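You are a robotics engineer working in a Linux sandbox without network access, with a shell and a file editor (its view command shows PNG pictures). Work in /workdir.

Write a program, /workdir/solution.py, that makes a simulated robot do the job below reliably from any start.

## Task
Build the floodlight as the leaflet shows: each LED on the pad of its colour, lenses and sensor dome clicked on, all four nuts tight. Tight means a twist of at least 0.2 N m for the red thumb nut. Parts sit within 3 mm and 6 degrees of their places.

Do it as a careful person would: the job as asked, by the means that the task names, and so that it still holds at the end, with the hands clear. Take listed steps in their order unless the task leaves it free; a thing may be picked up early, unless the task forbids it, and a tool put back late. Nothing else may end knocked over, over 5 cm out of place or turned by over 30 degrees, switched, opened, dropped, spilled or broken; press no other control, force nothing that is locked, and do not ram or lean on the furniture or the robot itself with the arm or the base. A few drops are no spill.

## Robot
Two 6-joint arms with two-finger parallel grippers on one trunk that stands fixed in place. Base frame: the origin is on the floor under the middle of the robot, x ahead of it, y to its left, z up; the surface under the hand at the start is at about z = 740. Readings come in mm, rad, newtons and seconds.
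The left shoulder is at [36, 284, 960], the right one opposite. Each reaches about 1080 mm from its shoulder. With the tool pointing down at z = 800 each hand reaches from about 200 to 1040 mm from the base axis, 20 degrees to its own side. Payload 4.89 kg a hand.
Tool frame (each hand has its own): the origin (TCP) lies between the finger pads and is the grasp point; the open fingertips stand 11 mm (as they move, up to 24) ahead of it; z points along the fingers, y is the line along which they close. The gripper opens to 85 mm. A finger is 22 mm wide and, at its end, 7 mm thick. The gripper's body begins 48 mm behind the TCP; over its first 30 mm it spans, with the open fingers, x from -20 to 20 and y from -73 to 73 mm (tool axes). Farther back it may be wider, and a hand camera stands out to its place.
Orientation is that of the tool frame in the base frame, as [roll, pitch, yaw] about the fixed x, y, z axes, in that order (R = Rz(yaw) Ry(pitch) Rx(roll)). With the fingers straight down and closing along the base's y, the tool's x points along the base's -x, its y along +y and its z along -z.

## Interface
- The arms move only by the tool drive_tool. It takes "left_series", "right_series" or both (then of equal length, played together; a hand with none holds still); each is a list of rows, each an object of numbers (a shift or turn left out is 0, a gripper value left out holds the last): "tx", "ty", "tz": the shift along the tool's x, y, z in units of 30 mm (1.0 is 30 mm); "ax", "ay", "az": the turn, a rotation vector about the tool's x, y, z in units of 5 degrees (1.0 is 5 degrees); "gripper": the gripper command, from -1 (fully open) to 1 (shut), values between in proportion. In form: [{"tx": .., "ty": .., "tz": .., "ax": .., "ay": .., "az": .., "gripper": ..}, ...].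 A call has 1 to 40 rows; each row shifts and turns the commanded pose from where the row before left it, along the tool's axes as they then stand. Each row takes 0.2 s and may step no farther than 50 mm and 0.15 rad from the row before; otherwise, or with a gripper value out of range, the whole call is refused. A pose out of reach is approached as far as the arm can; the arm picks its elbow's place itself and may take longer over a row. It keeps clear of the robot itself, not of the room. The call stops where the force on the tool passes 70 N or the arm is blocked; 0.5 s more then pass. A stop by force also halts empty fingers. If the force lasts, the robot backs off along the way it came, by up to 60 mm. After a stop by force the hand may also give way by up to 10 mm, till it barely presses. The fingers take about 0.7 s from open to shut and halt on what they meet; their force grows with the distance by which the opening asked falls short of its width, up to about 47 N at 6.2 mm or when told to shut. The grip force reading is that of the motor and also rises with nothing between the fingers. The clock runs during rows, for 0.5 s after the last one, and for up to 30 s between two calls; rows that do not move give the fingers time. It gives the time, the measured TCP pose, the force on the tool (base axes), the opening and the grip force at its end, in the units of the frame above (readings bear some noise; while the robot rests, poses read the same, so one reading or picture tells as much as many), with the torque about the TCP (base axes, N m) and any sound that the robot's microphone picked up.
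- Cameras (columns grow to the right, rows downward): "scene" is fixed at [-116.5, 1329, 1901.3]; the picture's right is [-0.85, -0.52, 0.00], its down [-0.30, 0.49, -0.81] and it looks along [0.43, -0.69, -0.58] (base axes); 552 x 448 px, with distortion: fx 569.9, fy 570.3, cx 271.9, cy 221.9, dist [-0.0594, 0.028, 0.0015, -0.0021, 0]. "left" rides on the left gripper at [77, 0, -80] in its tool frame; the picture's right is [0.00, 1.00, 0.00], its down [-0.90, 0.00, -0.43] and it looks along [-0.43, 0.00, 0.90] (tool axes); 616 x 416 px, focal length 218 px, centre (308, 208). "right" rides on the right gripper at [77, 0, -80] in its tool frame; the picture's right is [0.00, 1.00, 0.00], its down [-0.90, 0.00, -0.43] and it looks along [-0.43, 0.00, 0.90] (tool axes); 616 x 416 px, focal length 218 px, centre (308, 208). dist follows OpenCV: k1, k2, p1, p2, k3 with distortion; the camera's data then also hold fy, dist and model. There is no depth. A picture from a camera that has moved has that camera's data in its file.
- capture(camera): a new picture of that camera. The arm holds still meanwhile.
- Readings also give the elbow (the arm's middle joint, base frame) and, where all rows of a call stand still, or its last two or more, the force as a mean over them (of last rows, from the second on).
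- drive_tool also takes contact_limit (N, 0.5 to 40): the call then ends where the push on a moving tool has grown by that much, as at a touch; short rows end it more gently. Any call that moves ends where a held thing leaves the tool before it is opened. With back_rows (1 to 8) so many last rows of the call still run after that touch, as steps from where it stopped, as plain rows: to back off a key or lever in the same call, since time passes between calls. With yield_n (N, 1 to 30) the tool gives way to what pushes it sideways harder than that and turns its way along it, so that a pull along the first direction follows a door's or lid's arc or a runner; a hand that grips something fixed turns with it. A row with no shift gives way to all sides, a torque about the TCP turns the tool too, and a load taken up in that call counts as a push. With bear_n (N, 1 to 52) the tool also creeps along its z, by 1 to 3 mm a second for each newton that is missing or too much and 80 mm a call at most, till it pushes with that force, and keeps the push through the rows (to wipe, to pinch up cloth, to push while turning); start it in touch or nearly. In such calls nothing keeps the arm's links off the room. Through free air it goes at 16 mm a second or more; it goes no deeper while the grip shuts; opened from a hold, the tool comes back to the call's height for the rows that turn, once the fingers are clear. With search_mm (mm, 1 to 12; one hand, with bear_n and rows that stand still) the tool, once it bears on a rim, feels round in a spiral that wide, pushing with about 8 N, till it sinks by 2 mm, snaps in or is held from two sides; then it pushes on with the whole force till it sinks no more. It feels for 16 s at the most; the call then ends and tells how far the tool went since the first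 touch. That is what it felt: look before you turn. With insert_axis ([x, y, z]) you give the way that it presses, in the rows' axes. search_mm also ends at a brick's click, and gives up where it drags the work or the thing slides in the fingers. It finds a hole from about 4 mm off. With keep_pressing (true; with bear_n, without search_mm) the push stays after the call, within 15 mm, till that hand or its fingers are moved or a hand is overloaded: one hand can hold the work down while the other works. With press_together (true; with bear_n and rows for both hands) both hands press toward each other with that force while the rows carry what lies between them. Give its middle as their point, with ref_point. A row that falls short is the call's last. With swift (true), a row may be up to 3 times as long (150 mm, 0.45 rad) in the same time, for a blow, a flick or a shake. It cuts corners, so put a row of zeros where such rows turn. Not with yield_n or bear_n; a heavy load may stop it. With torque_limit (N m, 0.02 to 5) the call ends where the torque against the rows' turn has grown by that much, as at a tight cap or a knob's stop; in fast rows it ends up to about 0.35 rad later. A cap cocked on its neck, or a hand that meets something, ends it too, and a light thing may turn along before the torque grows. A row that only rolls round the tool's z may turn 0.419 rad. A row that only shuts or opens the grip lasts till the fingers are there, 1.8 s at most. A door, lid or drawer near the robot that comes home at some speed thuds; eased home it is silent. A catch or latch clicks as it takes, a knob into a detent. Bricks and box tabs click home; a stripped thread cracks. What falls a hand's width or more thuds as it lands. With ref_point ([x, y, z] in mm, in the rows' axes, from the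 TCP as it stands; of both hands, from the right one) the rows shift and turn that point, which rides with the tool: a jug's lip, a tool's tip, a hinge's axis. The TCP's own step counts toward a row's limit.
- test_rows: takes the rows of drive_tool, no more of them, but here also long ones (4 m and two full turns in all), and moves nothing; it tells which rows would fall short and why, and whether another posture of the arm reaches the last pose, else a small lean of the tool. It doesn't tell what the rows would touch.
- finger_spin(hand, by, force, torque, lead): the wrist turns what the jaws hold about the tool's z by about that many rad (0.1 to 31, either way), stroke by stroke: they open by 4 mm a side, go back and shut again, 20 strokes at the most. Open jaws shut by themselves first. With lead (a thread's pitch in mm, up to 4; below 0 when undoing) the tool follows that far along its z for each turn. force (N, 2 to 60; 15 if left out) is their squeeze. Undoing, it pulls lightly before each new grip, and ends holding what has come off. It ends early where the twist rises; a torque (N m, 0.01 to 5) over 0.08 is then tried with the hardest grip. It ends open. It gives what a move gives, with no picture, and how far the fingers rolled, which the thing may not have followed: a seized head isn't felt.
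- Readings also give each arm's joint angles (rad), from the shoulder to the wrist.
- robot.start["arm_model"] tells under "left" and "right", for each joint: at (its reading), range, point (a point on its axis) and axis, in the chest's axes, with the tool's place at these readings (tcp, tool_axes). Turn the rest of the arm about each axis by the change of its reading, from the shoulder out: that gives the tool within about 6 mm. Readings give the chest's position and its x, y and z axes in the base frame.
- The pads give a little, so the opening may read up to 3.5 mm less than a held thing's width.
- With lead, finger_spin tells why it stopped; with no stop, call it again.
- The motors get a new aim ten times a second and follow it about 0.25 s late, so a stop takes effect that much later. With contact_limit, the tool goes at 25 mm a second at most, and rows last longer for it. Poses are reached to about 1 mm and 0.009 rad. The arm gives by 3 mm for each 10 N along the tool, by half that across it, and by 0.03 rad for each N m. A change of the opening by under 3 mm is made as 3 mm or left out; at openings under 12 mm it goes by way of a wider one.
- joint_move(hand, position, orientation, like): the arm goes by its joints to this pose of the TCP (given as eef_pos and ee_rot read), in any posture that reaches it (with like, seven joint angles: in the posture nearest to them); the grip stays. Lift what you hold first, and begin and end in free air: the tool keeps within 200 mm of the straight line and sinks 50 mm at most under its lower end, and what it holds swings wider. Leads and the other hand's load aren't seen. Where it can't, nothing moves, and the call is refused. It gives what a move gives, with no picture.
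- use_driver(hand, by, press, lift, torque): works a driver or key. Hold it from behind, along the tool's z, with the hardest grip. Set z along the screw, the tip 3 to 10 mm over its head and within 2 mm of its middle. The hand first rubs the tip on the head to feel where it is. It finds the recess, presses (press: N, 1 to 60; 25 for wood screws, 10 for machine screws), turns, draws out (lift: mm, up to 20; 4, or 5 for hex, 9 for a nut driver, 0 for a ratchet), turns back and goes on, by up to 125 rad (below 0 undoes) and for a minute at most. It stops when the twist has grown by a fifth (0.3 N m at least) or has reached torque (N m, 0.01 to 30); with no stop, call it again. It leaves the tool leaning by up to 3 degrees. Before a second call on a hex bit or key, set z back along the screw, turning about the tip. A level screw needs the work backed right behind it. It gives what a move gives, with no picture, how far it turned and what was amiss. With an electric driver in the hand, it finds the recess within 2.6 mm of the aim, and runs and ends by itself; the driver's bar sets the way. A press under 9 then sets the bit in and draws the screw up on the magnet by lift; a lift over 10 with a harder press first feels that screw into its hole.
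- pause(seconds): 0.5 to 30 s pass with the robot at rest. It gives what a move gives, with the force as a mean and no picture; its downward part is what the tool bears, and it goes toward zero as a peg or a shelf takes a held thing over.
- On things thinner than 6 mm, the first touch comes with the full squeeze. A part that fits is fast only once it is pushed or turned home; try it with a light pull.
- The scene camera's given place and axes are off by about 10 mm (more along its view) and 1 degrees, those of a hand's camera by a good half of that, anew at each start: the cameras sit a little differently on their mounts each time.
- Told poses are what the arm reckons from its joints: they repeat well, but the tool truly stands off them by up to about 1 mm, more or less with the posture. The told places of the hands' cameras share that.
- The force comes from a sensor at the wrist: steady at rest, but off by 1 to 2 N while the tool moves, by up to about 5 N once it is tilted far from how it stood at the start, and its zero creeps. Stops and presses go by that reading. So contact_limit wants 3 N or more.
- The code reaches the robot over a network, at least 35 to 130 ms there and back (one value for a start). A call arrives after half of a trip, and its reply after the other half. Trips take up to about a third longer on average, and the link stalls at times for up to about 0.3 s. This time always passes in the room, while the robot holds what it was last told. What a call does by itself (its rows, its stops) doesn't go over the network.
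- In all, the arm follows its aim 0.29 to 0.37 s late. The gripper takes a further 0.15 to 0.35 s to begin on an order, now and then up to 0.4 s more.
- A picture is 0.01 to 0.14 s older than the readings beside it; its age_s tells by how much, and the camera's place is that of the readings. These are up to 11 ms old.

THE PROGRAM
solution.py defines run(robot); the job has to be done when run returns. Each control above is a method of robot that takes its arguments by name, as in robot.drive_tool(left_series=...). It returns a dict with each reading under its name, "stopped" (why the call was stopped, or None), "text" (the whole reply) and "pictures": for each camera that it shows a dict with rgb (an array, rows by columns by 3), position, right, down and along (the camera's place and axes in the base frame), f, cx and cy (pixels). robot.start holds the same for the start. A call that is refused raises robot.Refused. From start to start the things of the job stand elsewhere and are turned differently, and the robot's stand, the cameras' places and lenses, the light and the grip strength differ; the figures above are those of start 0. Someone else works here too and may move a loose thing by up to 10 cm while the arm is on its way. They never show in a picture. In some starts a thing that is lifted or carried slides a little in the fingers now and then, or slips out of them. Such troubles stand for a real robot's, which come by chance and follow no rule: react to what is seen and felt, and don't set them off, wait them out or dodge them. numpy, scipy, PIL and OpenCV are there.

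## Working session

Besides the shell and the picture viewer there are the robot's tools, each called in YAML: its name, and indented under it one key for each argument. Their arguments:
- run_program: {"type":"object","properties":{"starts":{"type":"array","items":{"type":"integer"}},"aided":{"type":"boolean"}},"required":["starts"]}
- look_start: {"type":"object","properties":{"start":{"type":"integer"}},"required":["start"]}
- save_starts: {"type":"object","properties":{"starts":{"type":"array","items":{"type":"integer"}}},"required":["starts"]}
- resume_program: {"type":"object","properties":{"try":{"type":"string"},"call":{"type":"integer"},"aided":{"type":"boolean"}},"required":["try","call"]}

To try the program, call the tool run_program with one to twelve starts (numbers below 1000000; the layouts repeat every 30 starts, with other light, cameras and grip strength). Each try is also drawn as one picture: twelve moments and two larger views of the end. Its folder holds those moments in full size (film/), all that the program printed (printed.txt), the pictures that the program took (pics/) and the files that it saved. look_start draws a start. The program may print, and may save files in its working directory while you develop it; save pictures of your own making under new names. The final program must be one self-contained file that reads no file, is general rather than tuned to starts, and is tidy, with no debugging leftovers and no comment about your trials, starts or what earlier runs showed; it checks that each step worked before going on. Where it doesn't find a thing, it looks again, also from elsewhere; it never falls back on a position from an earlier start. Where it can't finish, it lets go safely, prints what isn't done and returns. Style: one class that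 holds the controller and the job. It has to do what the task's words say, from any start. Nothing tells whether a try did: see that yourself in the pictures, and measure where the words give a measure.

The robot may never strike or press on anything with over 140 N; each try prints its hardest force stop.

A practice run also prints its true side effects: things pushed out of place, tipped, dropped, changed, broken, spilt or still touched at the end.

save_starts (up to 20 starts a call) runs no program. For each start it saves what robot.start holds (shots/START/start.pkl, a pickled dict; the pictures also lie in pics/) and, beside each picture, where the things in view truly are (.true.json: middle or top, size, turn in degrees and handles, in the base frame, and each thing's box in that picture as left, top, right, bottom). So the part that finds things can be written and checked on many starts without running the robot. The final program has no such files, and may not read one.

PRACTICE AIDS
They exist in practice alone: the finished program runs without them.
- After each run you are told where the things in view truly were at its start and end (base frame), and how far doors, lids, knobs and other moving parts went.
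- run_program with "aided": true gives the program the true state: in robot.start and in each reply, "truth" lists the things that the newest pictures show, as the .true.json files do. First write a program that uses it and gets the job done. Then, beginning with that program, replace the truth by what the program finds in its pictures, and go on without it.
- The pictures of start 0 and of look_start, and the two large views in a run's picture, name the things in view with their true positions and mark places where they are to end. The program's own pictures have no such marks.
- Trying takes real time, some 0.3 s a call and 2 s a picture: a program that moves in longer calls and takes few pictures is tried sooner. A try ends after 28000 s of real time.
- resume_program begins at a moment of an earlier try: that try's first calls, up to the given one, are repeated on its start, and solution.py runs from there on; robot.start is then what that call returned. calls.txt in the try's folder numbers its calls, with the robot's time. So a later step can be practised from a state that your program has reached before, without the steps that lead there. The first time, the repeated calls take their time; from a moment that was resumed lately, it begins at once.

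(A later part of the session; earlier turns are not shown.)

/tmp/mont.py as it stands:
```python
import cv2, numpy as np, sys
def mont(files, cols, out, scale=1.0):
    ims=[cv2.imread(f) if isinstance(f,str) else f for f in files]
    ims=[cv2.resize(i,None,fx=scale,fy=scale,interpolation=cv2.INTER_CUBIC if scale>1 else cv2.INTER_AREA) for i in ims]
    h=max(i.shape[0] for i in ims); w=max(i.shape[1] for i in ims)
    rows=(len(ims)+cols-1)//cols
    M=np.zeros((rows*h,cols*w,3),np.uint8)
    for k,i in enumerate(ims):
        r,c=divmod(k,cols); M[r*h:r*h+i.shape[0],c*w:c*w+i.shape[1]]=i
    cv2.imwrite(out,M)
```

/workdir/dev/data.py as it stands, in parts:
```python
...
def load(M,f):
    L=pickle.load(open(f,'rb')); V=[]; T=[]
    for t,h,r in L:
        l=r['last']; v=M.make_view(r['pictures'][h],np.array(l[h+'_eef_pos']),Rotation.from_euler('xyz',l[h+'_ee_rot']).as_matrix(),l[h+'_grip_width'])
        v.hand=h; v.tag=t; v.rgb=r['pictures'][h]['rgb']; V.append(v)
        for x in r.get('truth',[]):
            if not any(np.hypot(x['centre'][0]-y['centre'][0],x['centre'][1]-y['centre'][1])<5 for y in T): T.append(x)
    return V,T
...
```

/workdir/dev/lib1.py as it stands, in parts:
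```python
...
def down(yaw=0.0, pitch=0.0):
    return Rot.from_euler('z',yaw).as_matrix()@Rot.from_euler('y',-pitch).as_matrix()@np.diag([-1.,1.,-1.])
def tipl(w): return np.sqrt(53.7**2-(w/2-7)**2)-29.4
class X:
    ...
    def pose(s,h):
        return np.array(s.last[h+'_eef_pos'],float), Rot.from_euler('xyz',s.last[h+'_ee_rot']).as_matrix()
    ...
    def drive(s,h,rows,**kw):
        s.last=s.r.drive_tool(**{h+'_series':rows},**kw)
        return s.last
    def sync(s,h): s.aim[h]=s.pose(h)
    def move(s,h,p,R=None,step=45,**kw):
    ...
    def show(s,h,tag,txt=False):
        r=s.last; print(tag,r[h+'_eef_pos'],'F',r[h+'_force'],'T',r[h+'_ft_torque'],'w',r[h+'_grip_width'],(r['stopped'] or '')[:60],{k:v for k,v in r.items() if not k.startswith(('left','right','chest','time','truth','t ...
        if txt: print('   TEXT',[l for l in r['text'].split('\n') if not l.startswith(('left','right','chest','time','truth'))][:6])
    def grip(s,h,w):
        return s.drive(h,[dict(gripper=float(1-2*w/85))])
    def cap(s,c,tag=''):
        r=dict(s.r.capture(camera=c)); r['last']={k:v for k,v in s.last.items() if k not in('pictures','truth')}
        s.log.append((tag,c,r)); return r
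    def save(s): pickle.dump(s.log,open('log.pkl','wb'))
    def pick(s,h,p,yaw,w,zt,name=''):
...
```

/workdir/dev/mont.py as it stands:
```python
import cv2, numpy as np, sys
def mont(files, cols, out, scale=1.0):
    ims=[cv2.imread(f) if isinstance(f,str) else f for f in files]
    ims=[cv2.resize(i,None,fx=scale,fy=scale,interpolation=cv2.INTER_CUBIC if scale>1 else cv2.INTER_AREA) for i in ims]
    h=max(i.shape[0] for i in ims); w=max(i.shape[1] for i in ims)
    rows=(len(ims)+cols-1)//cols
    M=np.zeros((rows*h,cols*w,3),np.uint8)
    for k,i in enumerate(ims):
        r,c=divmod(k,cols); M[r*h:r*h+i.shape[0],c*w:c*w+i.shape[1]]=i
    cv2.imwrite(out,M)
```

resume_program:
  try: "013_start0"
  call: 287
  aided: true

```text
start 0: the program ran to its end; ended at 366 s after 24 calls; force stops 0; side effects: none; picture: runs/015_start0/film.png
truly, at the start (base frame, mm): warm flood led middle [532.0, -12.0, 746.0], turned 114.0 degrees; flood reflector middle [831.0, 483.0, 756.0], turned 98.0 degrees; cool flood led middle [637.0, 283.0, 746.0], turned -105.0 degrees; flood reflector middle [743.0, 453.0, 756.0], turned 120.0 degrees; warm flood led middle [422.0, -175.0, 746.0], turned -83.0 degrees; flood reflector middle [525.0, 71.0, 756.0], turned -35.0 degrees; cool flood led middle [550.0, -102.0, 746.0], turned -117.0 degrees; flood reflector middle [506.0, 292.0, 756.0], turned 80.0 degrees; floodlight shell middle [813.0, 237.0, 763.0], turned -68.0 degrees; floodlight front middle [795.0, -215.0, 748.0], turned -90.0 degrees; flood lens middle [637.0, -250.0, 745.0], turned 28.0 degrees; red thumb nut middle [615.0, 375.0, 747.0], turned 108.0 degrees; flood lens middle [430.0, -109.0, 745.0], turned 87.0 degrees; red thumb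 nut middle [602.0, 209.0, 747.0], turned -15.0 degrees; flood lens middle [750.0, -371.0, 745.0], turned -92.0 degrees; flood lens middle [500.0, -246.0, 745.0], turned -90.0 degrees
truly, at the end (base frame, mm): flood reflector middle [736.0, 51.0, 791.0], turned 98.0 degrees; cool flood led middle [664.0, -21.0, 776.0], turned -90.0 degrees; flood reflector middle [737.0, -21.0, 791.0], turned 118.0 degrees; warm flood led middle [664.0, 51.0, 776.0], turned -90.0 degrees; flood reflector middle [664.0, 52.0, 791.0], turned -35.0 degrees; cool flood led middle [736.0, 51.0, 776.0], turned -90.0 degrees; flood reflector middle [663.0, -21.0, 791.0], turned 79.0 degrees; floodlight shell middle [701.0, 15.0, 793.0], turned -90.0 degrees; floodlight front middle [700.0, 15.0, 824.0], turned -90.0 degrees; flood lens middle [736.0, 51.0, 810.0], turned 29.0 degrees; red thumb nut middle [615.0, 375.0, 747.0], turned 108.0 degrees; flood lens middle [737.0, -21.0, 810.0], turned 87.0 degrees; red thumb nut middle [602.0, 209.0, 747.0], turned -15.0 degrees; flood lens middle [664.0, 52.0, 810.0], turned -92.0 degrees; flood lens middle [663.0, -21.0, 810.0], turned -90.0 degrees; sensor dome middle [700.0, 15.0, 833.0], turned 135.0 degrees
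dome bottom at 821.5 None
   press 8 bottom 821.4 [701.2, 15.0, 849.1] F [-0.2, -0.3, 8.6] T [-0.08, 0.12, 0.01] w 29.7  {}
   press 15 bottom 821.4 [701.2, 14.9, 849.1] F [-0.2, 0.1, 15.8] T [-0.08, 0.1, 0.01] w 29.7  {}
   press 25 bottom 820.9 [701.5, 14.9, 848.6] F [-1.8, -1.6, 24.3] T [-0.04, 0.13, 0.0] w 29.7  {}
   press 35 bottom 816.0 [702.0, 15.2, 843.7] F [-2.9, -4.0, 30.9] T [-0.13, 0.15, 0.01] w 29.1  {}
   press 48 bottom 815.9 [702.0, 15.2, 843.6] F [-6.4, -6.4, 47.5] T [-0.18, 0.4, 0.03] w 29.1  {}
   relax [700.8, 14.8, 844.2] F [1.4, 0.7, 1.5] T [-0.05, 0.01, 0.0] w 29.1  {}
[{'name': 'floodlight front', 'centre': [700.0, 15.0, 824.0], 'size': [172.0, 172.0, 17.0], 'yaw': -90.0, 'tilt': 0, 'foot_top_z': [816.0, 833.0]}, {'name': 'sensor dome', 'centre': [700.0, 15.0, 833.0], 'size': [30.0, 30.0, 24.0], 'yaw': 135.0, 'tilt': 0, 'foot_top_z': [821.0, 845.0]}]
```

```bash
cd /workdir; grep -n "" runs/013_start0/calls.txt | sed -n '150,175p' | tr '\n' ';'; ls runs/013_start0/pics | sed -n '95,125p' | tr '\n' ' '; python3 - <<'E'
import pickle
L=pickle.load(open('/workdir/runs/013_start0/log.pkl','rb'))
print([(t,r['last']['time_s']) for t,h,r in L if t.startswith('all')])
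E
cat dev/lib1.py > solution.py; cat >> solution.py <<'E'
B=np.array([700,15.])
def run(robot):
    x=X(robot); h='left'
    x.move(h,[430,400,1050],down()); h='right'
    dz=x.pick(h,[499,-171],0,30,4,'dome'); p=B+[0.,0]
    x.move(h,[*p,900],down()); x.move(h,[*p,833+dz+6])
    x.move(h,[*p,816+dz],step=1,contact_limit=4); z=x.pose(h)[0][2]; print('dome bottom at %.1f'%(z-dz),x.last.get('heard'))
    x.grip(h,42); x.move(h,[*p,880]); x.grip(h,0); x.cap(h,'dome loose')
    x.move(h,[*p,860],step=1,contact_limit=4); print('top %.1f'%(x.pose(h)[0][2]-24))
    for f in (15,25,35,43,52):
        r=x.drive(h,[{}]*4,bear_n=f); x.show(h,'   press %d top %.1f'%(f,x.pose(h)[0][2]-24))
        if r.get('heard'): break
    x.sync(h); x.move(h,[*p,890]); x.move(h,[*p,880]); x.move(h,[*p,860],step=1,contact_limit=4); print('top %.1f'%(x.pose(h)[0][2]-24))
    x.move(h,[*p,900]); r=x.cap(h,'after dome'); print([t for t in r['truth'] if 'dome' in t['name'] or 'front' in t['name']])
    x.save()
E
```

```text
150:150 164.7 s drive_tool;151:151 165.6 s drive_tool;152:152 166.8 s drive_tool;153:153 168.4 s drive_tool;154:154 168.4 s capture;155:155 169.8 s drive_tool;156:156 170.8 s drive_tool;157:157 173.0 s drive_tool;158:158 174.4 s drive_tool;159:159 174.4 s capture;160:160 177.8 s drive_tool;161:161 177.8 s capture;162:162 179.0 s drive_tool;163:163 179.1 s capture;164:164 181.1 s drive_tool;165:165 181.2 s capture;166:166 182.8 s drive_tool;167:167 184.4 s drive_tool;168:168 185.9 s drive_tool;169:169 187.5 s drive_tool;170:170 189.0 s drive_tool;171:171 190.4 s drive_tool;172:172 192.5 s drive_tool;173:173 192.6 s capture;174:174 193.5 s drive_tool;175:175 195.9 s drive_tool;163_left.json 163_left.png 165_left.json 165_left.png 167_left.json 167_left.png 171_left.json 171_left.png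 173_left.json 173_left.png 180_right.json 180_right.png 186_right.json 186_right.png 188_right.json 188_right.png 190_right.json 190_right.png 192_right.json 192_right.png 201_right.json 201_right.png 206_right.json 206_right.png 211_right.json 211_right.png 213_right.json 213_right.png 215_right.json 215_right.png 218_right.json [('all refl', 159.5), ('all lens', 275.1), ('all shell', 305.7)]
```

resume_program:
  try: "013_start0"
  call: 287
  aided: true

```text
start 0: the program ran to its end; ended at 372 s after 26 calls; force stops 0; side effects: none; picture: runs/016_start0/film.png
truly, at the start (base frame, mm): warm flood led middle [532.0, -12.0, 746.0], turned 114.0 degrees; flood reflector middle [831.0, 483.0, 756.0], turned 98.0 degrees; cool flood led middle [637.0, 283.0, 746.0], turned -105.0 degrees; flood reflector middle [743.0, 453.0, 756.0], turned 120.0 degrees; warm flood led middle [422.0, -175.0, 746.0], turned -83.0 degrees; flood reflector middle [525.0, 71.0, 756.0], turned -35.0 degrees; cool flood led middle [550.0, -102.0, 746.0], turned -117.0 degrees; flood reflector middle [506.0, 292.0, 756.0], turned 80.0 degrees; floodlight shell middle [813.0, 237.0, 763.0], turned -68.0 degrees; floodlight front middle [795.0, -215.0, 748.0], turned -90.0 degrees; flood lens middle [637.0, -250.0, 745.0], turned 28.0 degrees; red thumb nut middle [615.0, 375.0, 747.0], turned 108.0 degrees; flood lens middle [430.0, -109.0, 745.0], turned 87.0 degrees; red thumb nut middle [602.0, 209.0, 747.0], turned -15.0 degrees; flood lens middle [750.0, -371.0, 745.0], turned -92.0 degrees; flood lens middle [500.0, -246.0, 745.0], turned -90.0 degrees
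truly, at the end (base frame, mm): flood reflector middle [736.0, 51.0, 791.0], turned 98.0 degrees; cool flood led middle [664.0, -21.0, 776.0], turned -90.0 degrees; flood reflector middle [737.0, -21.0, 791.0], turned 118.0 degrees; warm flood led middle [664.0, 51.0, 776.0], turned -90.0 degrees; flood reflector middle [664.0, 52.0, 791.0], turned -35.0 degrees; flood reflector middle [663.0, -21.0, 791.0], turned 79.0 degrees; floodlight shell middle [701.0, 15.0, 793.0], turned -90.0 degrees; floodlight front middle [701.0, 15.0, 824.0], turned -90.0 degrees; flood lens middle [736.0, 51.0, 810.0], turned 29.0 degrees; red thumb nut middle [615.0, 375.0, 747.0], turned 108.0 degrees; flood lens middle [737.0, -21.0, 810.0], turned 87.0 degrees; red thumb nut middle [602.0, 209.0, 747.0], turned -15.0 degrees; flood lens middle [664.0, 52.0, 810.0], turned -92.0 degrees; flood lens middle [663.0, -21.0, 810.0], turned -90.0 degrees; sensor dome middle [701.0, 15.0, 832.0], turned 134.0 degrees; floodlight body middle [700.0, 15.0, 786.0], turned -90.0 degrees
dome bottom at 821.8 None
top 845.4
   press 15 top 845.2 [699.9, 15.7, 869.2] F [0.5, -0.1, 14.2] T [0.0, 0.1, 0.01] w 0.0  {}
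   press 25 top 845.0 [700.0, 15.7, 869.0] F [-1.8, -1.0, 25.7] T [-0.09, 0.15, 0.01] w 0.0  {}
   press 35 top 844.1 [699.5, 15.5, 868.1] F [-5.5, -3.5, 34.1] T [-0.12, 0.17, 0.0] w 0.0  {'heard': 'snap'}
top 844.4
[{'name': 'floodlight front', 'centre': [701.0, 15.0, 824.0], 'size': [172.0, 172.0, 17.0], 'yaw': -90.0, 'tilt': 0, 'foot_top_z': [816.0, 833.0]}, {'name': 'sensor dome', 'centre': [701.0, 15.0, 832.0], 'size': [30.0, 30.0, 24.0], 'yaw': 134.0, 'tilt': 0, 'foot_top_z': [820.0, 844.0]}]
```

```bash
cd /workdir
cat dev/lib1.py > solution.py; cat >> solution.py <<'E'
W={'led':(36,5.5),'reflector':(50,22),'lens':(50,4),'nut':(26,3),'dome':(30,4)}
def run(robot):
    x=X(robot); park={'left':[430,400,1050],'right':[430,-350,1050]}; ev=[]
    x.move('left',park['left'],down())
    for h,s in (('right',-1),('left',1)):
        x.move(h,[550,s*170,1000],down()); T=x.cap(h,'s')['truth']
        T=[t for t in T if t['name'].split()[-1] in W and t['centre'][1]>-330 and t['centre'][1]*s>-60 and t['centre'][0]<760 and np.hypot(t['centre'][0]-60,t['centre'][1]-s*420)<840][:6]
        for t in T:
            n=t['name'].split()[-1]; w,zt=W[n]; p=np.array(t['centre'][:2]); yaw=(t['yaw']+45)%90-45 if n=='led' else 0
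            R=down(np.radians(yaw)); z=740+zt+tipl(w)
            x.move(h,[*p,900],R); x.grip(h,w+12); r=x.move(h,[*p,z],step=10,contact_limit=8)
            if r['stopped']: x.move(h,[*p,900]); continue
            x.grip(h,w-10); g=x.last[h+'_grip_width']
            if abs(g-w)>3: ev.append((n,'empty')); x.grip(h,w+12); x.move(h,[*p,900]); continue
            o=[]
            for q in ([*p,890],[600,s*100,890],[*p,890]):
                r=x.move(h,q); hd=r.get('heard'); c=x.cap(h,'carry '+n); tcp=x.pose(h)[0]
                u=[u for u in c['truth'] if u['name']==t['name'] and np.linalg.norm(np.array(u['centre'])-tcp)<70]
                o.append((np.round(np.array(u[0]['centre'])-tcp-[0,0,t['centre'][2]-z]).tolist(),u[0]['tilt'],round((u[0]['yaw']-t['yaw']+180)%360-180)) if u else 'GONE')
                if not u or r['stopped'] or hd: ev.append((n,r['stopped'],hd,r[h+'_grip_width'],r[h+'_grip_force'])); break
            if any(a=='GONE' or np.abs(a[0]).max()>1 or a[1]>1 or abs(a[2])>1 for a in o): ev.append((n,o))
            if o[-1]!='GONE': x.move(h,[*p,z+12]); x.move(h,[*p,z-2],step=2,contact_limit=4)
            x.grip(h,w+12); x.move(h,[*x.pose(h)[0][:2],900])
        x.move(h,park[h],down()); ev.append(len(T))
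    for e in ev: print(e)
    x.save()
E
```

```text
(no output)
```

run_program:
  starts: [1,2,4,7,9,12,13,15]
  aided: true

```text
start 1: the program ran to its end; ended at 217 s after 139 calls; force stops 0; side effects: none; picture: runs/017_start1/film.png
truly, at the start (base frame, mm): warm flood led middle [580.0, 85.0, 746.0], turned -135.0 degrees; flood reflector middle [532.0, 184.0, 756.0], turned 59.0 degrees; cool flood led middle [443.0, 170.0, 746.0], turned -1.0 degrees; flood reflector middle [644.0, 454.0, 756.0], turned 114.0 degrees; warm flood led middle [590.0, -54.0, 746.0], turned -89.0 degrees; flood reflector middle [679.0, 223.0, 756.0], turned 147.0 degrees; cool flood led middle [468.0, 36.0, 746.0], turned -98.0 degrees; flood reflector middle [886.0, 413.0, 756.0], turned 94.0 degrees; floodlight shell middle [845.0, 245.0, 763.0], turned -90.0 degrees; floodlight front middle [829.0, -230.0, 748.0], turned -99.0 degrees; flood lens middle [609.0, -143.0, 745.0], turned 16.0 degrees; red thumb nut middle [697.0, 352.0, 747.0], turned 54.0 degrees; flood lens middle [527.0, -148.0, 745.0], turned 6.0 degrees; red thumb nut middle [594.0, 315.0, 747.0], turned 101.0 degrees; flood lens middle [566.0, -369.0, 745.0], turned -157.0 degrees; red thumb nut middle [833.0, -398.0, 747.0], turned 107.0 degrees
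truly, at the end (base frame, mm): warm flood led middle [580.0, 85.0, 746.0], turned -135.0 degrees; flood reflector middle [533.0, 184.0, 756.0], turned 59.0 degrees; cool flood led middle [443.0, 170.0, 746.0], turned -1.0 degrees; flood reflector middle [643.0, 454.0, 756.0], turned 114.0 degrees; warm flood led middle [590.0, -54.0, 746.0], turned -89.0 degrees; flood reflector middle [680.0, 223.0, 756.0], turned 147.0 degrees; cool flood led middle [511.0, 99.0, 746.0], turned -98.0 degrees; flood reflector middle [886.0, 413.0, 756.0], turned 94.0 degrees; floodlight shell middle [845.0, 245.0, 763.0], turned -90.0 degrees; floodlight front middle [829.0, -230.0, 748.0], turned -99.0 degrees; flood lens middle [609.0, -142.0, 745.0], turned 16.0 degrees; red thumb nut middle [697.0, 352.0, 747.0], turned 54.0 degrees; flood lens middle [527.0, -148.0, 745.0], turned 6.0 degrees; red thumb nut middle [594.0, 315.0, 747.0], turned 101.0 degrees; flood lens middle [566.0, -369.0, 745.0], turned -157.0 degrees; red thumb nut middle [833.0, -398.0, 747.0], turned 107.0 degrees
('led', 'empty')
4
('reflector', [([0.0, 1.0, -1.0], 0, 0), ([0.0, 0.0, -2.0], 0, 0), ([0.0, 1.0, -2.0], 0, 0)])
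6

start 2: the program ran to its end; ended at 227 s after 147 calls; force stops 0; side effects: none; picture: runs/017_start2/film.png
truly, at the start (base frame, mm): warm flood led middle [517.0, 62.0, 746.0], turned -61.0 degrees; flood reflector middle [643.0, 257.0, 756.0], turned -105.0 degrees; cool flood led middle [599.0, 152.0, 746.0], turned -110.0 degrees; flood reflector middle [487.0, 324.0, 756.0], turned 84.0 degrees; warm flood led middle [847.0, -39.0, 746.0], turned -115.0 degrees; flood reflector middle [489.0, 160.0, 756.0], turned -60.0 degrees; cool flood led middle [513.0, -13.0, 746.0], turned -175.0 degrees; flood reflector middle [619.0, 355.0, 756.0], turned 165.0 degrees; floodlight shell middle [784.0, 243.0, 763.0], turned -89.0 degrees; floodlight front middle [795.0, -215.0, 748.0], turned -90.0 degrees; flood lens middle [545.0, -240.0, 745.0], turned -30.0 degrees; red thumb nut middle [801.0, 425.0, 747.0], turned -81.0 degrees; flood lens middle [628.0, -300.0, 745.0], turned 71.0 degrees; red thumb nut middle [714.0, 381.0, 747.0], turned 33.0 degrees; flood lens middle [650.0, -138.0, 745.0], turned -133.0 degrees; red thumb nut middle [587.0, -389.0, 747.0], turned 173.0 degrees
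truly, at the end (base frame, mm): warm flood led middle [517.0, 62.0, 746.0], turned -61.0 degrees; flood reflector middle [643.0, 257.0, 756.0], turned -105.0 degrees; cool flood led middle [599.0, 152.0, 746.0], turned -110.0 degrees; flood reflector middle [486.0, 324.0, 756.0], turned 84.0 degrees; warm flood led middle [847.0, -39.0, 746.0], turned -115.0 degrees; flood reflector middle [489.0, 159.0, 756.0], turned -60.0 degrees; cool flood led middle [514.0, -13.0, 746.0], turned -175.0 degrees; flood reflector middle [619.0, 355.0, 756.0], turned 165.0 degrees; floodlight shell middle [784.0, 243.0, 763.0], turned -89.0 degrees; floodlight front middle [795.0, -215.0, 748.0], turned -90.0 degrees; flood lens middle [546.0, -240.0, 745.0], turned -30.0 degrees; red thumb nut middle [801.0, 425.0, 747.0], turned -81.0 degrees; flood lens middle [628.0, -300.0, 745.0], turned 71.0 degrees; red thumb nut middle [714.0, 381.0, 747.0], turned 33.0 degrees; flood lens middle [650.0, -138.0, 745.0], turned -133.0 degrees; red thumb nut middle [587.0, -389.0, 747.0], turned 173.0 degrees
4
6

start 4: the program ran to its end; ended at 247 s after 161 calls; force stops 0; side effects: none; picture: runs/017_start4/film.png
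truly, at the start (base frame, mm): warm flood led middle [838.0, 19.0, 746.0], turned 19.0 degrees; flood reflector middle [434.0, 55.0, 756.0], turned -108.0 degrees; cool flood led middle [574.0, 214.0, 746.0], turned 95.0 degrees; flood reflector middle [628.0, 504.0, 756.0], turned -66.0 degrees; warm flood led middle [608.0, -126.0, 746.0], turned -123.0 degrees; flood reflector middle [402.0, 202.0, 756.0], turned 99.0 degrees; cool flood led middle [383.0, -91.0, 746.0], turned -158.0 degrees; flood reflector middle [537.0, 111.0, 756.0], turned 80.0 degrees; floodlight shell middle [720.0, 286.0, 763.0], turned -92.0 degrees; floodlight front middle [764.0, -188.0, 748.0], turned -82.0 degrees; flood lens middle [536.0, 19.0, 745.0], turned 70.0 degrees; red thumb nut middle [603.0, 374.0, 747.0], turned 176.0 degrees; flood lens middle [500.0, -234.0, 745.0], turned -8.0 degrees; red thumb nut middle [783.0, 432.0, 747.0], turned 9.0 degrees; flood lens middle [843.0, -458.0, 745.0], turned -54.0 degrees; red thumb nut middle [600.0, -432.0, 747.0], turned 76.0 degrees
truly, at the end (base frame, mm): warm flood led middle [838.0, 19.0, 746.0], turned 19.0 degrees; flood reflector middle [436.0, 55.0, 756.0], turned -108.0 degrees; cool flood led middle [574.0, 214.0, 746.0], turned 95.0 degrees; flood reflector middle [626.0, 516.0, 756.0], turned -67.0 degrees; warm flood led middle [608.0, -126.0, 746.0], turned -123.0 degrees; flood reflector middle [402.0, 203.0, 756.0], turned 99.0 degrees; cool flood led middle [383.0, -91.0, 746.0], turned -158.0 degrees; flood reflector middle [537.0, 112.0, 756.0], turned 80.0 degrees; floodlight shell middle [720.0, 286.0, 763.0], turned -92.0 degrees; floodlight front middle [764.0, -188.0, 748.0], turned -82.0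 degrees; flood lens middle [536.0, 19.0, 745.0], turned 70.0 degrees; red thumb nut middle [603.0, 374.0, 747.0], turned 176.0 degrees; flood lens middle [500.0, -233.0, 745.0], turned -8.0 degrees; red thumb nut middle [783.0, 432.0, 747.0], turned 9.0 degrees; flood lens middle [843.0, -458.0, 745.0], turned -54.0 degrees; red thumb nut middle [600.0, -432.0, 747.0], turned 76.0 degrees
5
6

start 7: the program ran to its end; ended at 276 s after 175 calls; force stops 0; side effects: none; picture: runs/017_start7/film.png
truly, at the start (base frame, mm): warm flood led middle [574.0, 56.0, 746.0], turned -117.0 degrees; flood reflector middle [538.0, 232.0, 756.0], turned -7.0 degrees; cool flood led middle [509.0, 21.0, 746.0], turned 12.0 degrees; flood reflector middle [634.0, 175.0, 756.0], turned 177.0 degrees; warm flood led middle [463.0, -164.0, 746.0], turned 147.0 degrees; flood reflector middle [839.0, -20.0, 756.0], turned 133.0 degrees; cool flood led middle [568.0, -90.0, 746.0], turned -135.0 degrees; flood reflector middle [923.0, 297.0, 756.0], turned -63.0 degrees; floodlight shell middle [786.0, 183.0, 763.0], turned -89.0 degrees; floodlight front middle [765.0, -249.0, 748.0], turned -92.0 degrees; flood lens middle [566.0, -187.0, 745.0], turned -43.0 degrees; red thumb nut middle [587.0, 114.0, 747.0], turned -99.0 degrees; flood lens middle [680.0, -408.0, 745.0], turned 138.0 degrees; red thumb nut middle [740.0, 342.0, 747.0], turned -88.0 degrees; flood lens middle [555.0, -301.0, 745.0], turned -43.0 degrees; red thumb nut middle [513.0, -397.0, 747.0], turned 30.0 degrees
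truly, at the end (base frame, mm): warm flood led middle [573.0, 55.0, 746.0], turned -117.0 degrees; flood reflector middle [538.0, 224.0, 756.0], turned -8.0 degrees; cool flood led middle [509.0, 21.0, 746.0], turned 12.0 degrees; flood reflector middle [634.0, 175.0, 756.0], turned 177.0 degrees; warm flood led middle [463.0, -164.0, 746.0], turned 148.0 degrees; flood reflector middle [839.0, -20.0, 756.0], turned 133.0 degrees; cool flood led middle [568.0, -90.0, 746.0], turned -135.0 degrees; flood reflector middle [923.0, 297.0, 756.0], turned -63.0 degrees; floodlight shell middle [786.0, 183.0, 763.0], turned -89.0 degrees; floodlight front middle [765.0, -249.0, 748.0], turned -92.0 degrees; flood lens middle [567.0, -187.0, 745.0], turned -43.0 degrees; red thumb nut middle [587.0, 114.0, 747.0], turned -100.0 degrees; flood lens middle [680.0, -408.0, 745.0], turned 138.0 degrees; red thumb nut middle [739.0, 342.0, 747.0], turned -88.0 degrees; flood lens middle [555.0, -301.0, 745.0], turned -43.0 degrees; red thumb nut middle [513.0, -397.0, 747.0], turned 30.0 degrees
6
6

start 9: the program ran to its end; ended at 271 s after 167 calls; force stops 0; side effects: none; picture: runs/017_start9/film.png
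truly, at the start (base frame, mm): warm flood led middle [560.0, 214.0, 746.0], turned -24.0 degrees; flood reflector middle [832.0, 379.0, 756.0], turned 156.0 degrees; cool flood led middle [382.0, -11.0, 746.0], turned -114.0 degrees; flood reflector middle [422.0, 190.0, 756.0], turned -38.0 degrees; warm flood led middle [519.0, 27.0, 746.0], turned -7.0 degrees; flood reflector middle [533.0, 432.0, 756.0], turned 87.0 degrees; cool flood led middle [540.0, -252.0, 746.0], turned 62.0 degrees; flood reflector middle [525.0, 312.0, 756.0], turned -75.0 degrees; floodlight shell middle [745.0, 245.0, 763.0], turned -90.0 degrees; floodlight front middle [745.0, -215.0, 748.0], turned -90.0 degrees; flood lens middle [375.0, -216.0, 745.0], turned 154.0 degrees; red thumb nut middle [591.0, 273.0, 747.0], turned 69.0 degrees; flood lens middle [587.0, -352.0, 745.0], turned -167.0 degrees; red thumb nut middle [761.0, 459.0, 747.0], turned 141.0 degrees; flood lens middle [570.0, -142.0, 745.0], turned -117.0 degrees; red thumb nut middle [481.0, -115.0, 747.0], turned -53.0 degrees
truly, at the end (base frame, mm): warm flood led middle [559.0, 214.0, 746.0], turned -25.0 degrees; flood reflector middle [832.0, 379.0, 756.0], turned 156.0 degrees; cool flood led middle [382.0, -10.0, 746.0], turned -114.0 degrees; flood reflector middle [422.0, 190.0, 756.0], turned -39.0 degrees; warm flood led middle [483.0, -25.0, 746.0], turned -8.0 degrees; flood reflector middle [534.0, 432.0, 756.0], turned 86.0 degrees; cool flood led middle [541.0, -252.0, 746.0], turned 62.0 degrees; flood reflector middle [525.0, 311.0, 756.0], turned -75.0 degrees; floodlight shell middle [745.0, 245.0, 763.0], turned -90.0 degrees; floodlight front middle [745.0, -215.0, 748.0], turned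 -90.0 degrees; flood lens middle [374.0, -216.0, 745.0], turned 154.0 degrees; red thumb nut middle [591.0, 273.0, 747.0], turned 69.0 degrees; flood lens middle [587.0, -352.0, 745.0], turned -167.0 degrees; red thumb nut middle [761.0, 459.0, 747.0], turned 141.0 degrees; flood lens middle [569.0, -142.0, 745.0], turned -117.0 degrees; red thumb nut middle [481.0, -115.0, 747.0], turned -53.0 degrees
('led', 'empty')
6
('led', [([-2.0, 0.0, -0.0], 0, 0), ([-1.0, 0.0, 0.0], 0, 0), ([-2.0, 0.0, -0.0], 0, 0)])
('reflector', [([0.0, 0.0, -1.0], 0, -1), ([-0.0, 0.0, -1.0], 0, -1), ([0.0, 0.0, -2.0], 0, -1)])
6

start 12: the program ran to its end; ended at 253 s after 147 calls; force stops 0; side effects: none; picture: runs/017_start12/film.png
truly, at the start (base frame, mm): warm flood led middle [337.0, 227.0, 746.0], turned 46.0 degrees; flood reflector middle [593.0, 305.0, 756.0], turned -112.0 degrees; cool flood led middle [564.0, 191.0, 746.0], turned 7.0 degrees; flood reflector middle [593.0, 401.0, 756.0], turned -43.0 degrees; warm flood led middle [494.0, -78.0, 746.0], turned 33.0 degrees; flood reflector middle [740.0, 394.0, 756.0], turned 146.0 degrees; cool flood led middle [399.0, -389.0, 746.0], turned 96.0 degrees; flood reflector middle [506.0, 41.0, 756.0], turned -14.0 degrees; floodlight shell middle [737.0, 230.0, 763.0], turned -89.0 degrees; floodlight front middle [739.0, -245.0, 748.0], turned -88.0 degrees; flood lens middle [365.0, -142.0, 745.0], turned -130.0 degrees; red thumb nut middle [373.0, 140.0, 747.0], turned 137.0 degrees; flood lens middle [569.0, -265.0, 745.0], turned -111.0 degrees; red thumb nut middle [419.0, 299.0, 747.0], turned -68.0 degrees; flood lens middle [675.0, -481.0, 745.0], turned -108.0 degrees; red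 thumb nut middle [550.0, -339.0, 747.0], turned -149.0 degrees
truly, at the end (base frame, mm): warm flood led middle [337.0, 228.0, 746.0], turned 46.0 degrees; flood reflector middle [595.0, 305.0, 756.0], turned -112.0 degrees; cool flood led middle [565.0, 191.0, 746.0], turned 7.0 degrees; flood reflector middle [593.0, 401.0, 756.0], turned -44.0 degrees; warm flood led middle [494.0, -78.0, 746.0], turned 33.0 degrees; flood reflector middle [739.0, 394.0, 756.0], turned 145.0 degrees; cool flood led middle [399.0, -389.0, 746.0], turned 96.0 degrees; flood reflector middle [506.0, 41.0, 756.0], turned -14.0 degrees; floodlight shell middle [737.0, 230.0, 763.0], turned -89.0 degrees; floodlight front middle [739.0, -245.0, 748.0], turned -88.0 degrees; flood lens middle [365.0, -142.0, 745.0], turned -130.0 degrees; red thumb nut middle [373.0, 140.0, 747.0], turned 137.0 degrees; flood lens middle [569.0, -265.0, 745.0], turned -110.0 degrees; red thumb nut middle [419.0, 299.0, 747.0], turned -68.0 degrees; flood lens middle [675.0, -481.0, 745.0], turned -108.0 degrees; red thumb nut middle [550.0, -339.0, 747.0], turned -149.0 degrees
('lens', [([-1.0, 0.0, 2.0], 0, 0), ([-1.0, 0.0, 1.0], 0, 1), ([-0.0, 0.0, 1.0], 0, 0)])
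4
('reflector', [([2.0, 0.0, 0.0], 1, 0), ([2.0, 0.0, 0.0], 1, 0), ([1.0, 0.0, -0.0], 1, 0)])
6

start 13: the program ran to its end; ended at 272 s after 159 calls; force stops 1, the hardest at 70 N; side effects: none; picture: runs/017_start13/film.png
truly, at the start (base frame, mm): warm flood led middle [370.0, 13.0, 746.0], turned -66.0 degrees; flood reflector middle [601.0, 251.0, 756.0], turned 33.0 degrees; cool flood led middle [456.0, -92.0, 746.0], turned -141.0 degrees; flood reflector middle [794.0, 405.0, 756.0], turned 135.0 degrees; warm flood led middle [492.0, 1.0, 746.0], turned 169.0 degrees; flood reflector middle [452.0, 322.0, 756.0], turned -5.0 degrees; cool flood led middle [602.0, -154.0, 746.0], turned 33.0 degrees; flood reflector middle [502.0, 137.0, 756.0], turned -5.0 degrees; floodlight shell middle [745.0, 245.0, 763.0], turned -90.0 degrees; floodlight front middle [739.0, -257.0, 748.0], turned -91.0 degrees; flood lens middle [514.0, -177.0, 745.0], turned -95.0 degrees; red thumb nut middle [656.0, 406.0, 747.0], turned -149.0 degrees; flood lens middle [641.0, -410.0, 745.0], turned -80.0 degrees; red thumb nut middle [715.0, 363.0, 747.0], turned -172.0 degrees; flood lens middle [569.0, -250.0, 745.0], turned -91.0 degrees; red thumb nut middle [711.0, -424.0, 747.0], turned -35.0 degrees
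truly, at the end (base frame, mm): warm flood led middle [370.0, 13.0, 746.0], turned -66.0 degrees; flood reflector middle [600.0, 250.0, 756.0], turned 33.0 degrees; cool flood led middle [456.0, -92.0, 746.0], turned -141.0 degrees; flood reflector middle [794.0, 405.0, 756.0], turned 135.0 degrees; warm flood led middle [513.0, 85.0, 746.0], turned 174.0 degrees; flood reflector middle [451.0, 330.0, 756.0], turned -5.0 degrees; cool flood led middle [602.0, -155.0, 746.0], turned 33.0 degrees; flood reflector middle [508.0, 144.0, 757.0], turned 26.0 degrees; floodlight shell middle [745.0, 245.0, 763.0], turned -90.0 degrees; floodlight front middle [739.0, -257.0, 748.0], turned -91.0 degrees; flood lens middle [515.0, -177.0, 745.0], turned -95.0 degrees; red thumb nut middle [655.0, 406.0, 747.0], turned -149.0 degrees; flood lens middle [641.0, -410.0, 745.0], turned -80.0 degrees; red thumb nut middle [715.0, 363.0, 747.0], turned -172.0 degrees; flood lens middle [569.0, -250.0, 745.0], turned -91.0 degrees; red thumb nut middle [711.0, -424.0, 747.0], turned -35.0 degrees
('led', 'empty')
6
('led', 'empty')
('reflector', [([-0.0, 3.0, 1.0], 61, 50), ([-0.0, 4.0, 1.0], 61, 50), ([-1.0, 3.0, 1.0], 61, 50)])
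6

start 15: the program ran to its end; ended at 230 s after 147 calls; force stops 0; side effects: none; picture: runs/017_start15/film.png
truly, at the start (base frame, mm): warm flood led middle [431.0, 104.0, 746.0], turned 11.0 degrees; flood reflector middle [615.0, 205.0, 756.0], turned 176.0 degrees; cool flood led middle [545.0, 213.0, 746.0], turned -96.0 degrees; flood reflector middle [767.0, 367.0, 756.0], turned -67.0 degrees; warm flood led middle [509.0, 5.0, 746.0], turned 94.0 degrees; flood reflector middle [589.0, 354.0, 756.0], turned -18.0 degrees; cool flood led middle [486.0, -86.0, 746.0], turned 111.0 degrees; flood reflector middle [344.0, 116.0, 756.0], turned 132.0 degrees; floodlight shell middle [741.0, 223.0, 763.0], turned -90.0 degrees; floodlight front middle [661.0, -198.0, 748.0], turned 16.0 degrees; flood lens middle [508.0, -237.0, 745.0], turned 89.0 degrees; red thumb nut middle [597.0, 143.0, 747.0], turned -29.0 degrees; flood lens middle [389.0, -193.0, 745.0], turned -112.0 degrees; red thumb nut middle [579.0, 273.0, 747.0], turned 145.0 degrees; flood lens middle [504.0, 86.0, 745.0], turned -20.0 degrees; red thumb nut middle [651.0, -468.0, 747.0], turned 5.0 degrees
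truly, at the end (base frame, mm): warm flood led middle [432.0, 104.0, 746.0], turned 11.0 degrees; flood reflector middle [615.0, 205.0, 756.0], turned 176.0 degrees; cool flood led middle [545.0, 213.0, 746.0], turned -96.0 degrees; flood reflector middle [767.0, 367.0, 756.0], turned -67.0 degrees; warm flood led middle [509.0, 5.0, 746.0], turned 94.0 degrees; flood reflector middle [589.0, 353.0, 756.0], turned -18.0 degrees; cool flood led middle [487.0, -85.0, 746.0], turned 111.0 degrees; flood reflector middle [344.0, 116.0, 756.0], turned 132.0 degrees; floodlight shell middle [741.0, 223.0, 763.0], turned -90.0 degrees; floodlight front middle [661.0, -198.0, 748.0], turned 16.0 degrees; flood lens middle [508.0, -237.0, 745.0], turned 89.0 degrees; red thumb nut middle [597.0, 143.0, 747.0], turned -29.0 degrees; flood lens middle [388.0, -193.0, 745.0], turned -112.0 degrees; red thumb nut middle [579.0, 273.0, 747.0], turned 145.0 degrees; flood lens middle [504.0, 86.0, 745.0], turned -20.0 degrees; red thumb nut middle [651.0, -468.0, 747.0], turned 5.0 degrees
4
6
```

```bash
cd /workdir; python3 - <<'E'
import pickle,sys,cv2,numpy as np
sys.path.insert(0,'dev')
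from mont import mont
ims=[]
for s in (13,4,7,1):
    L=pickle.load(open(f'runs/017_start{s}/log.pkl','rb'))
    k=0
    for t,h,r in L:
        if t=='carry reflector':
            k+=1
            l=r['last']; tcp=np.array(l[h+'_eef_pos'])
            u=[u for u in r['truth'] if 'refl' in u['name'] and np.linalg.norm(np.array(u['centre'])-tcp)<70]
            if k%3==0:
                print(s,h,l['time_s'],tcp,l[h+'_grip_width'],l[h+'_grip_force'],u[0]['centre'],u[0]['tilt'])
                im=r['pictures'][h]['rgb'][130:330,208:408,::-1].copy(); cv2.putText(im,'%d %s'%(s,tcp[:2].round()),(3,15),0,0.4,(0,255,255),1); ims.append(im)
mont(ims,7,'dev/m.png',1.3)
E
grep -v "drive_tool$" runs/017_start13/calls.txt | grep -v capture | head
```

```text
13 left 175.3 [601.4 251.6 889.7] 50.0 34.1 [600.0, 251.0, 863.0] 0
13 left 215.2 [452.6 322.6 890.3] 49.7 35.3 [452.0, 322.0, 863.0] 0
13 left 236.5 [501.8 137.9 889.8] 49.3 33.1 [501.0, 141.0, 864.0] 61
4 right 20.5 [433.1  55.7 890. ] 48.9 33.5 [434.0, 56.0, 862.0] 0
4 left 131.9 [434.6  54.5 890. ] 48.9 32.8 [435.0, 55.0, 864.0] 0
4 left 177.5 [628.4 503.  889.5] 49.5 31.0 [628.0, 503.0, 863.0] 1
4 left 199.6 [402.1 201.8 889.7] 49.2 37.4 [402.0, 202.0, 862.0] 0
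4 left 218.2 [536.8 110.8 890. ] 49.2 29.7 [537.0, 111.0, 864.0] 0
7 left 179.2 [537.8 232.  890.6] 49.6 32.4 [538.0, 232.0, 863.0] 1
7 left 222.6 [634.1 175.8 889.7] 50.0 34.0 [633.0, 176.0, 862.0] 0
1 left 114.9 [531.6 183.8 890. ] 49.9 36.8 [532.0, 184.0, 862.0] 0
1 left 161.8 [644.7 455.4 890.9] 49.6 35.9 [644.0, 456.0, 864.0] 1
1 left 207.8 [679.7 223.2 890. ] 49.9 36.5 [680.0, 224.0, 861.0] 0
```

View /workdir/dev/m.png

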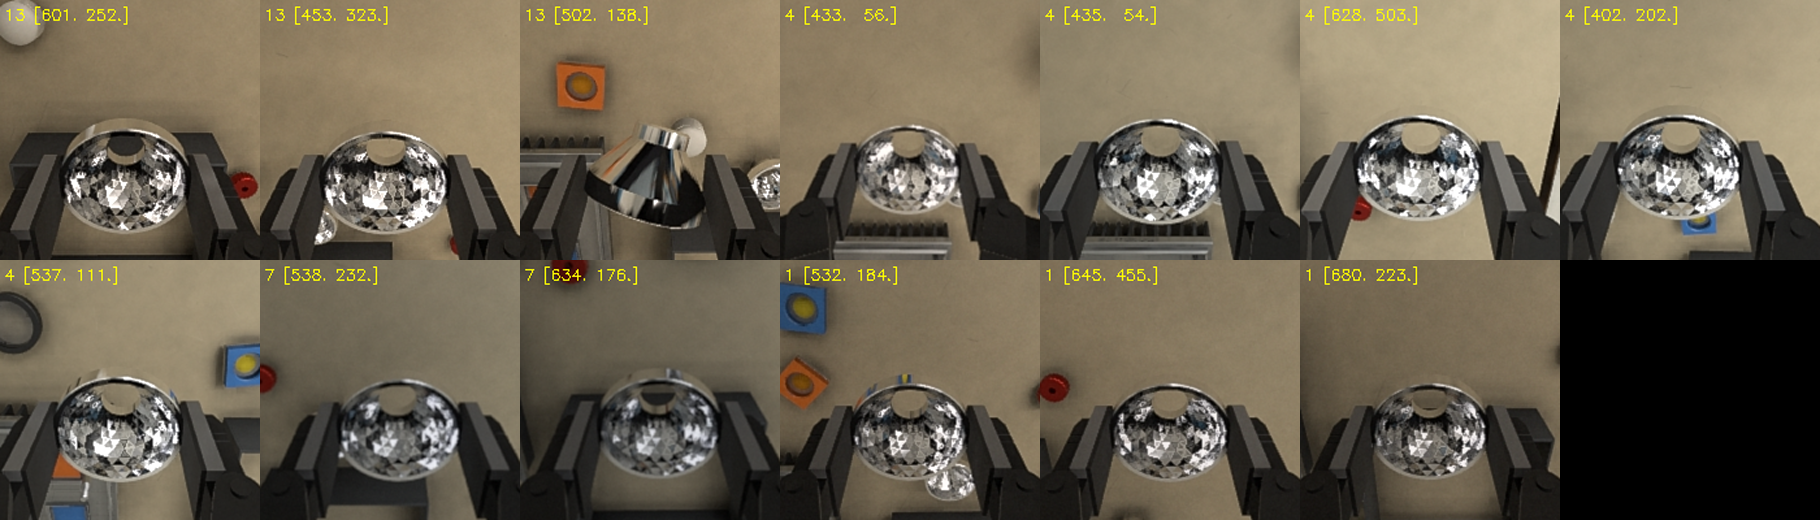

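View /workdir/runs/017_start13/film.png

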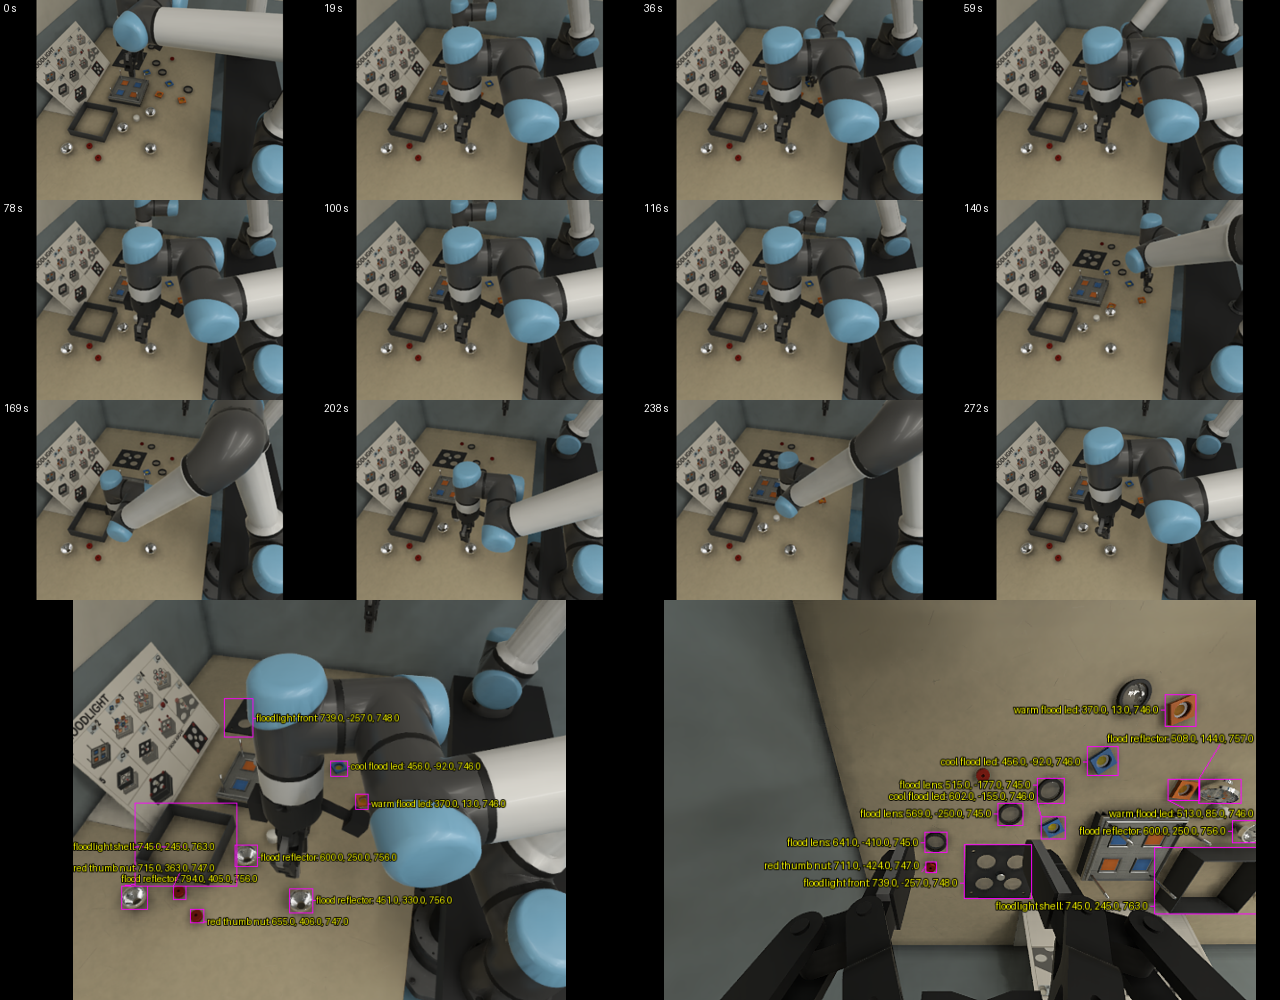

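```bash
cd /workdir; cat dev/lib1.py > solution.py; cat >> solution.py <<'E'
def run(robot):
    x=X(robot); h='left'; x.move('right',[430,-350,1050],down())
    def tr(p):
        u=min([u for u in x.cap(h,'t')['truth'] if 'refl' in u['name']],key=lambda u:np.hypot(*(np.array(u['centre'][:2])-p)))
        return np.array(u['centre'][:2]),u['tilt'],u['centre'][2]
    for p0 in ([502,137],[452,322]):
      p=np.array(p0,float)
      for k in range(10):
        w,zt=50,22; z=740+zt+tipl(w); o=[]
        x.move(h,[*p,850],down()); x.grip(h,w+12); p,t,_=tr(p)
        if t>5: print('TIPPED'); break
        x.move(h,[*p,850]); x.move(h,[*p,z],step=10,contact_limit=8)
        x.grip(h,w-10); q,t,zz=tr(p); o+=['shut',q-p,t,zz,x.last[h+'_force']]
        x.move(h,[*p,z+30]); x.move(h,[*p,z+12]); x.move(h,[*p,z-2],step=2,contact_limit=4); o+=['z %.1f'%(x.pose(h)[0][2]-z),x.last[h+'_force']]
        if k%2: x.grip(h,w+3); q,t,zz=tr(p); o+=['ajar',x.last[h+'_grip_width'],q-p,t]
        x.grip(h,w+12); q,t,zz=tr(p); o+=['open',q-p,t]
        x.move(h,[*p,900]); q,t,zz=tr(p); o+=['up',q-p,t]; print(*o)
E
```

```text
(no output)
```

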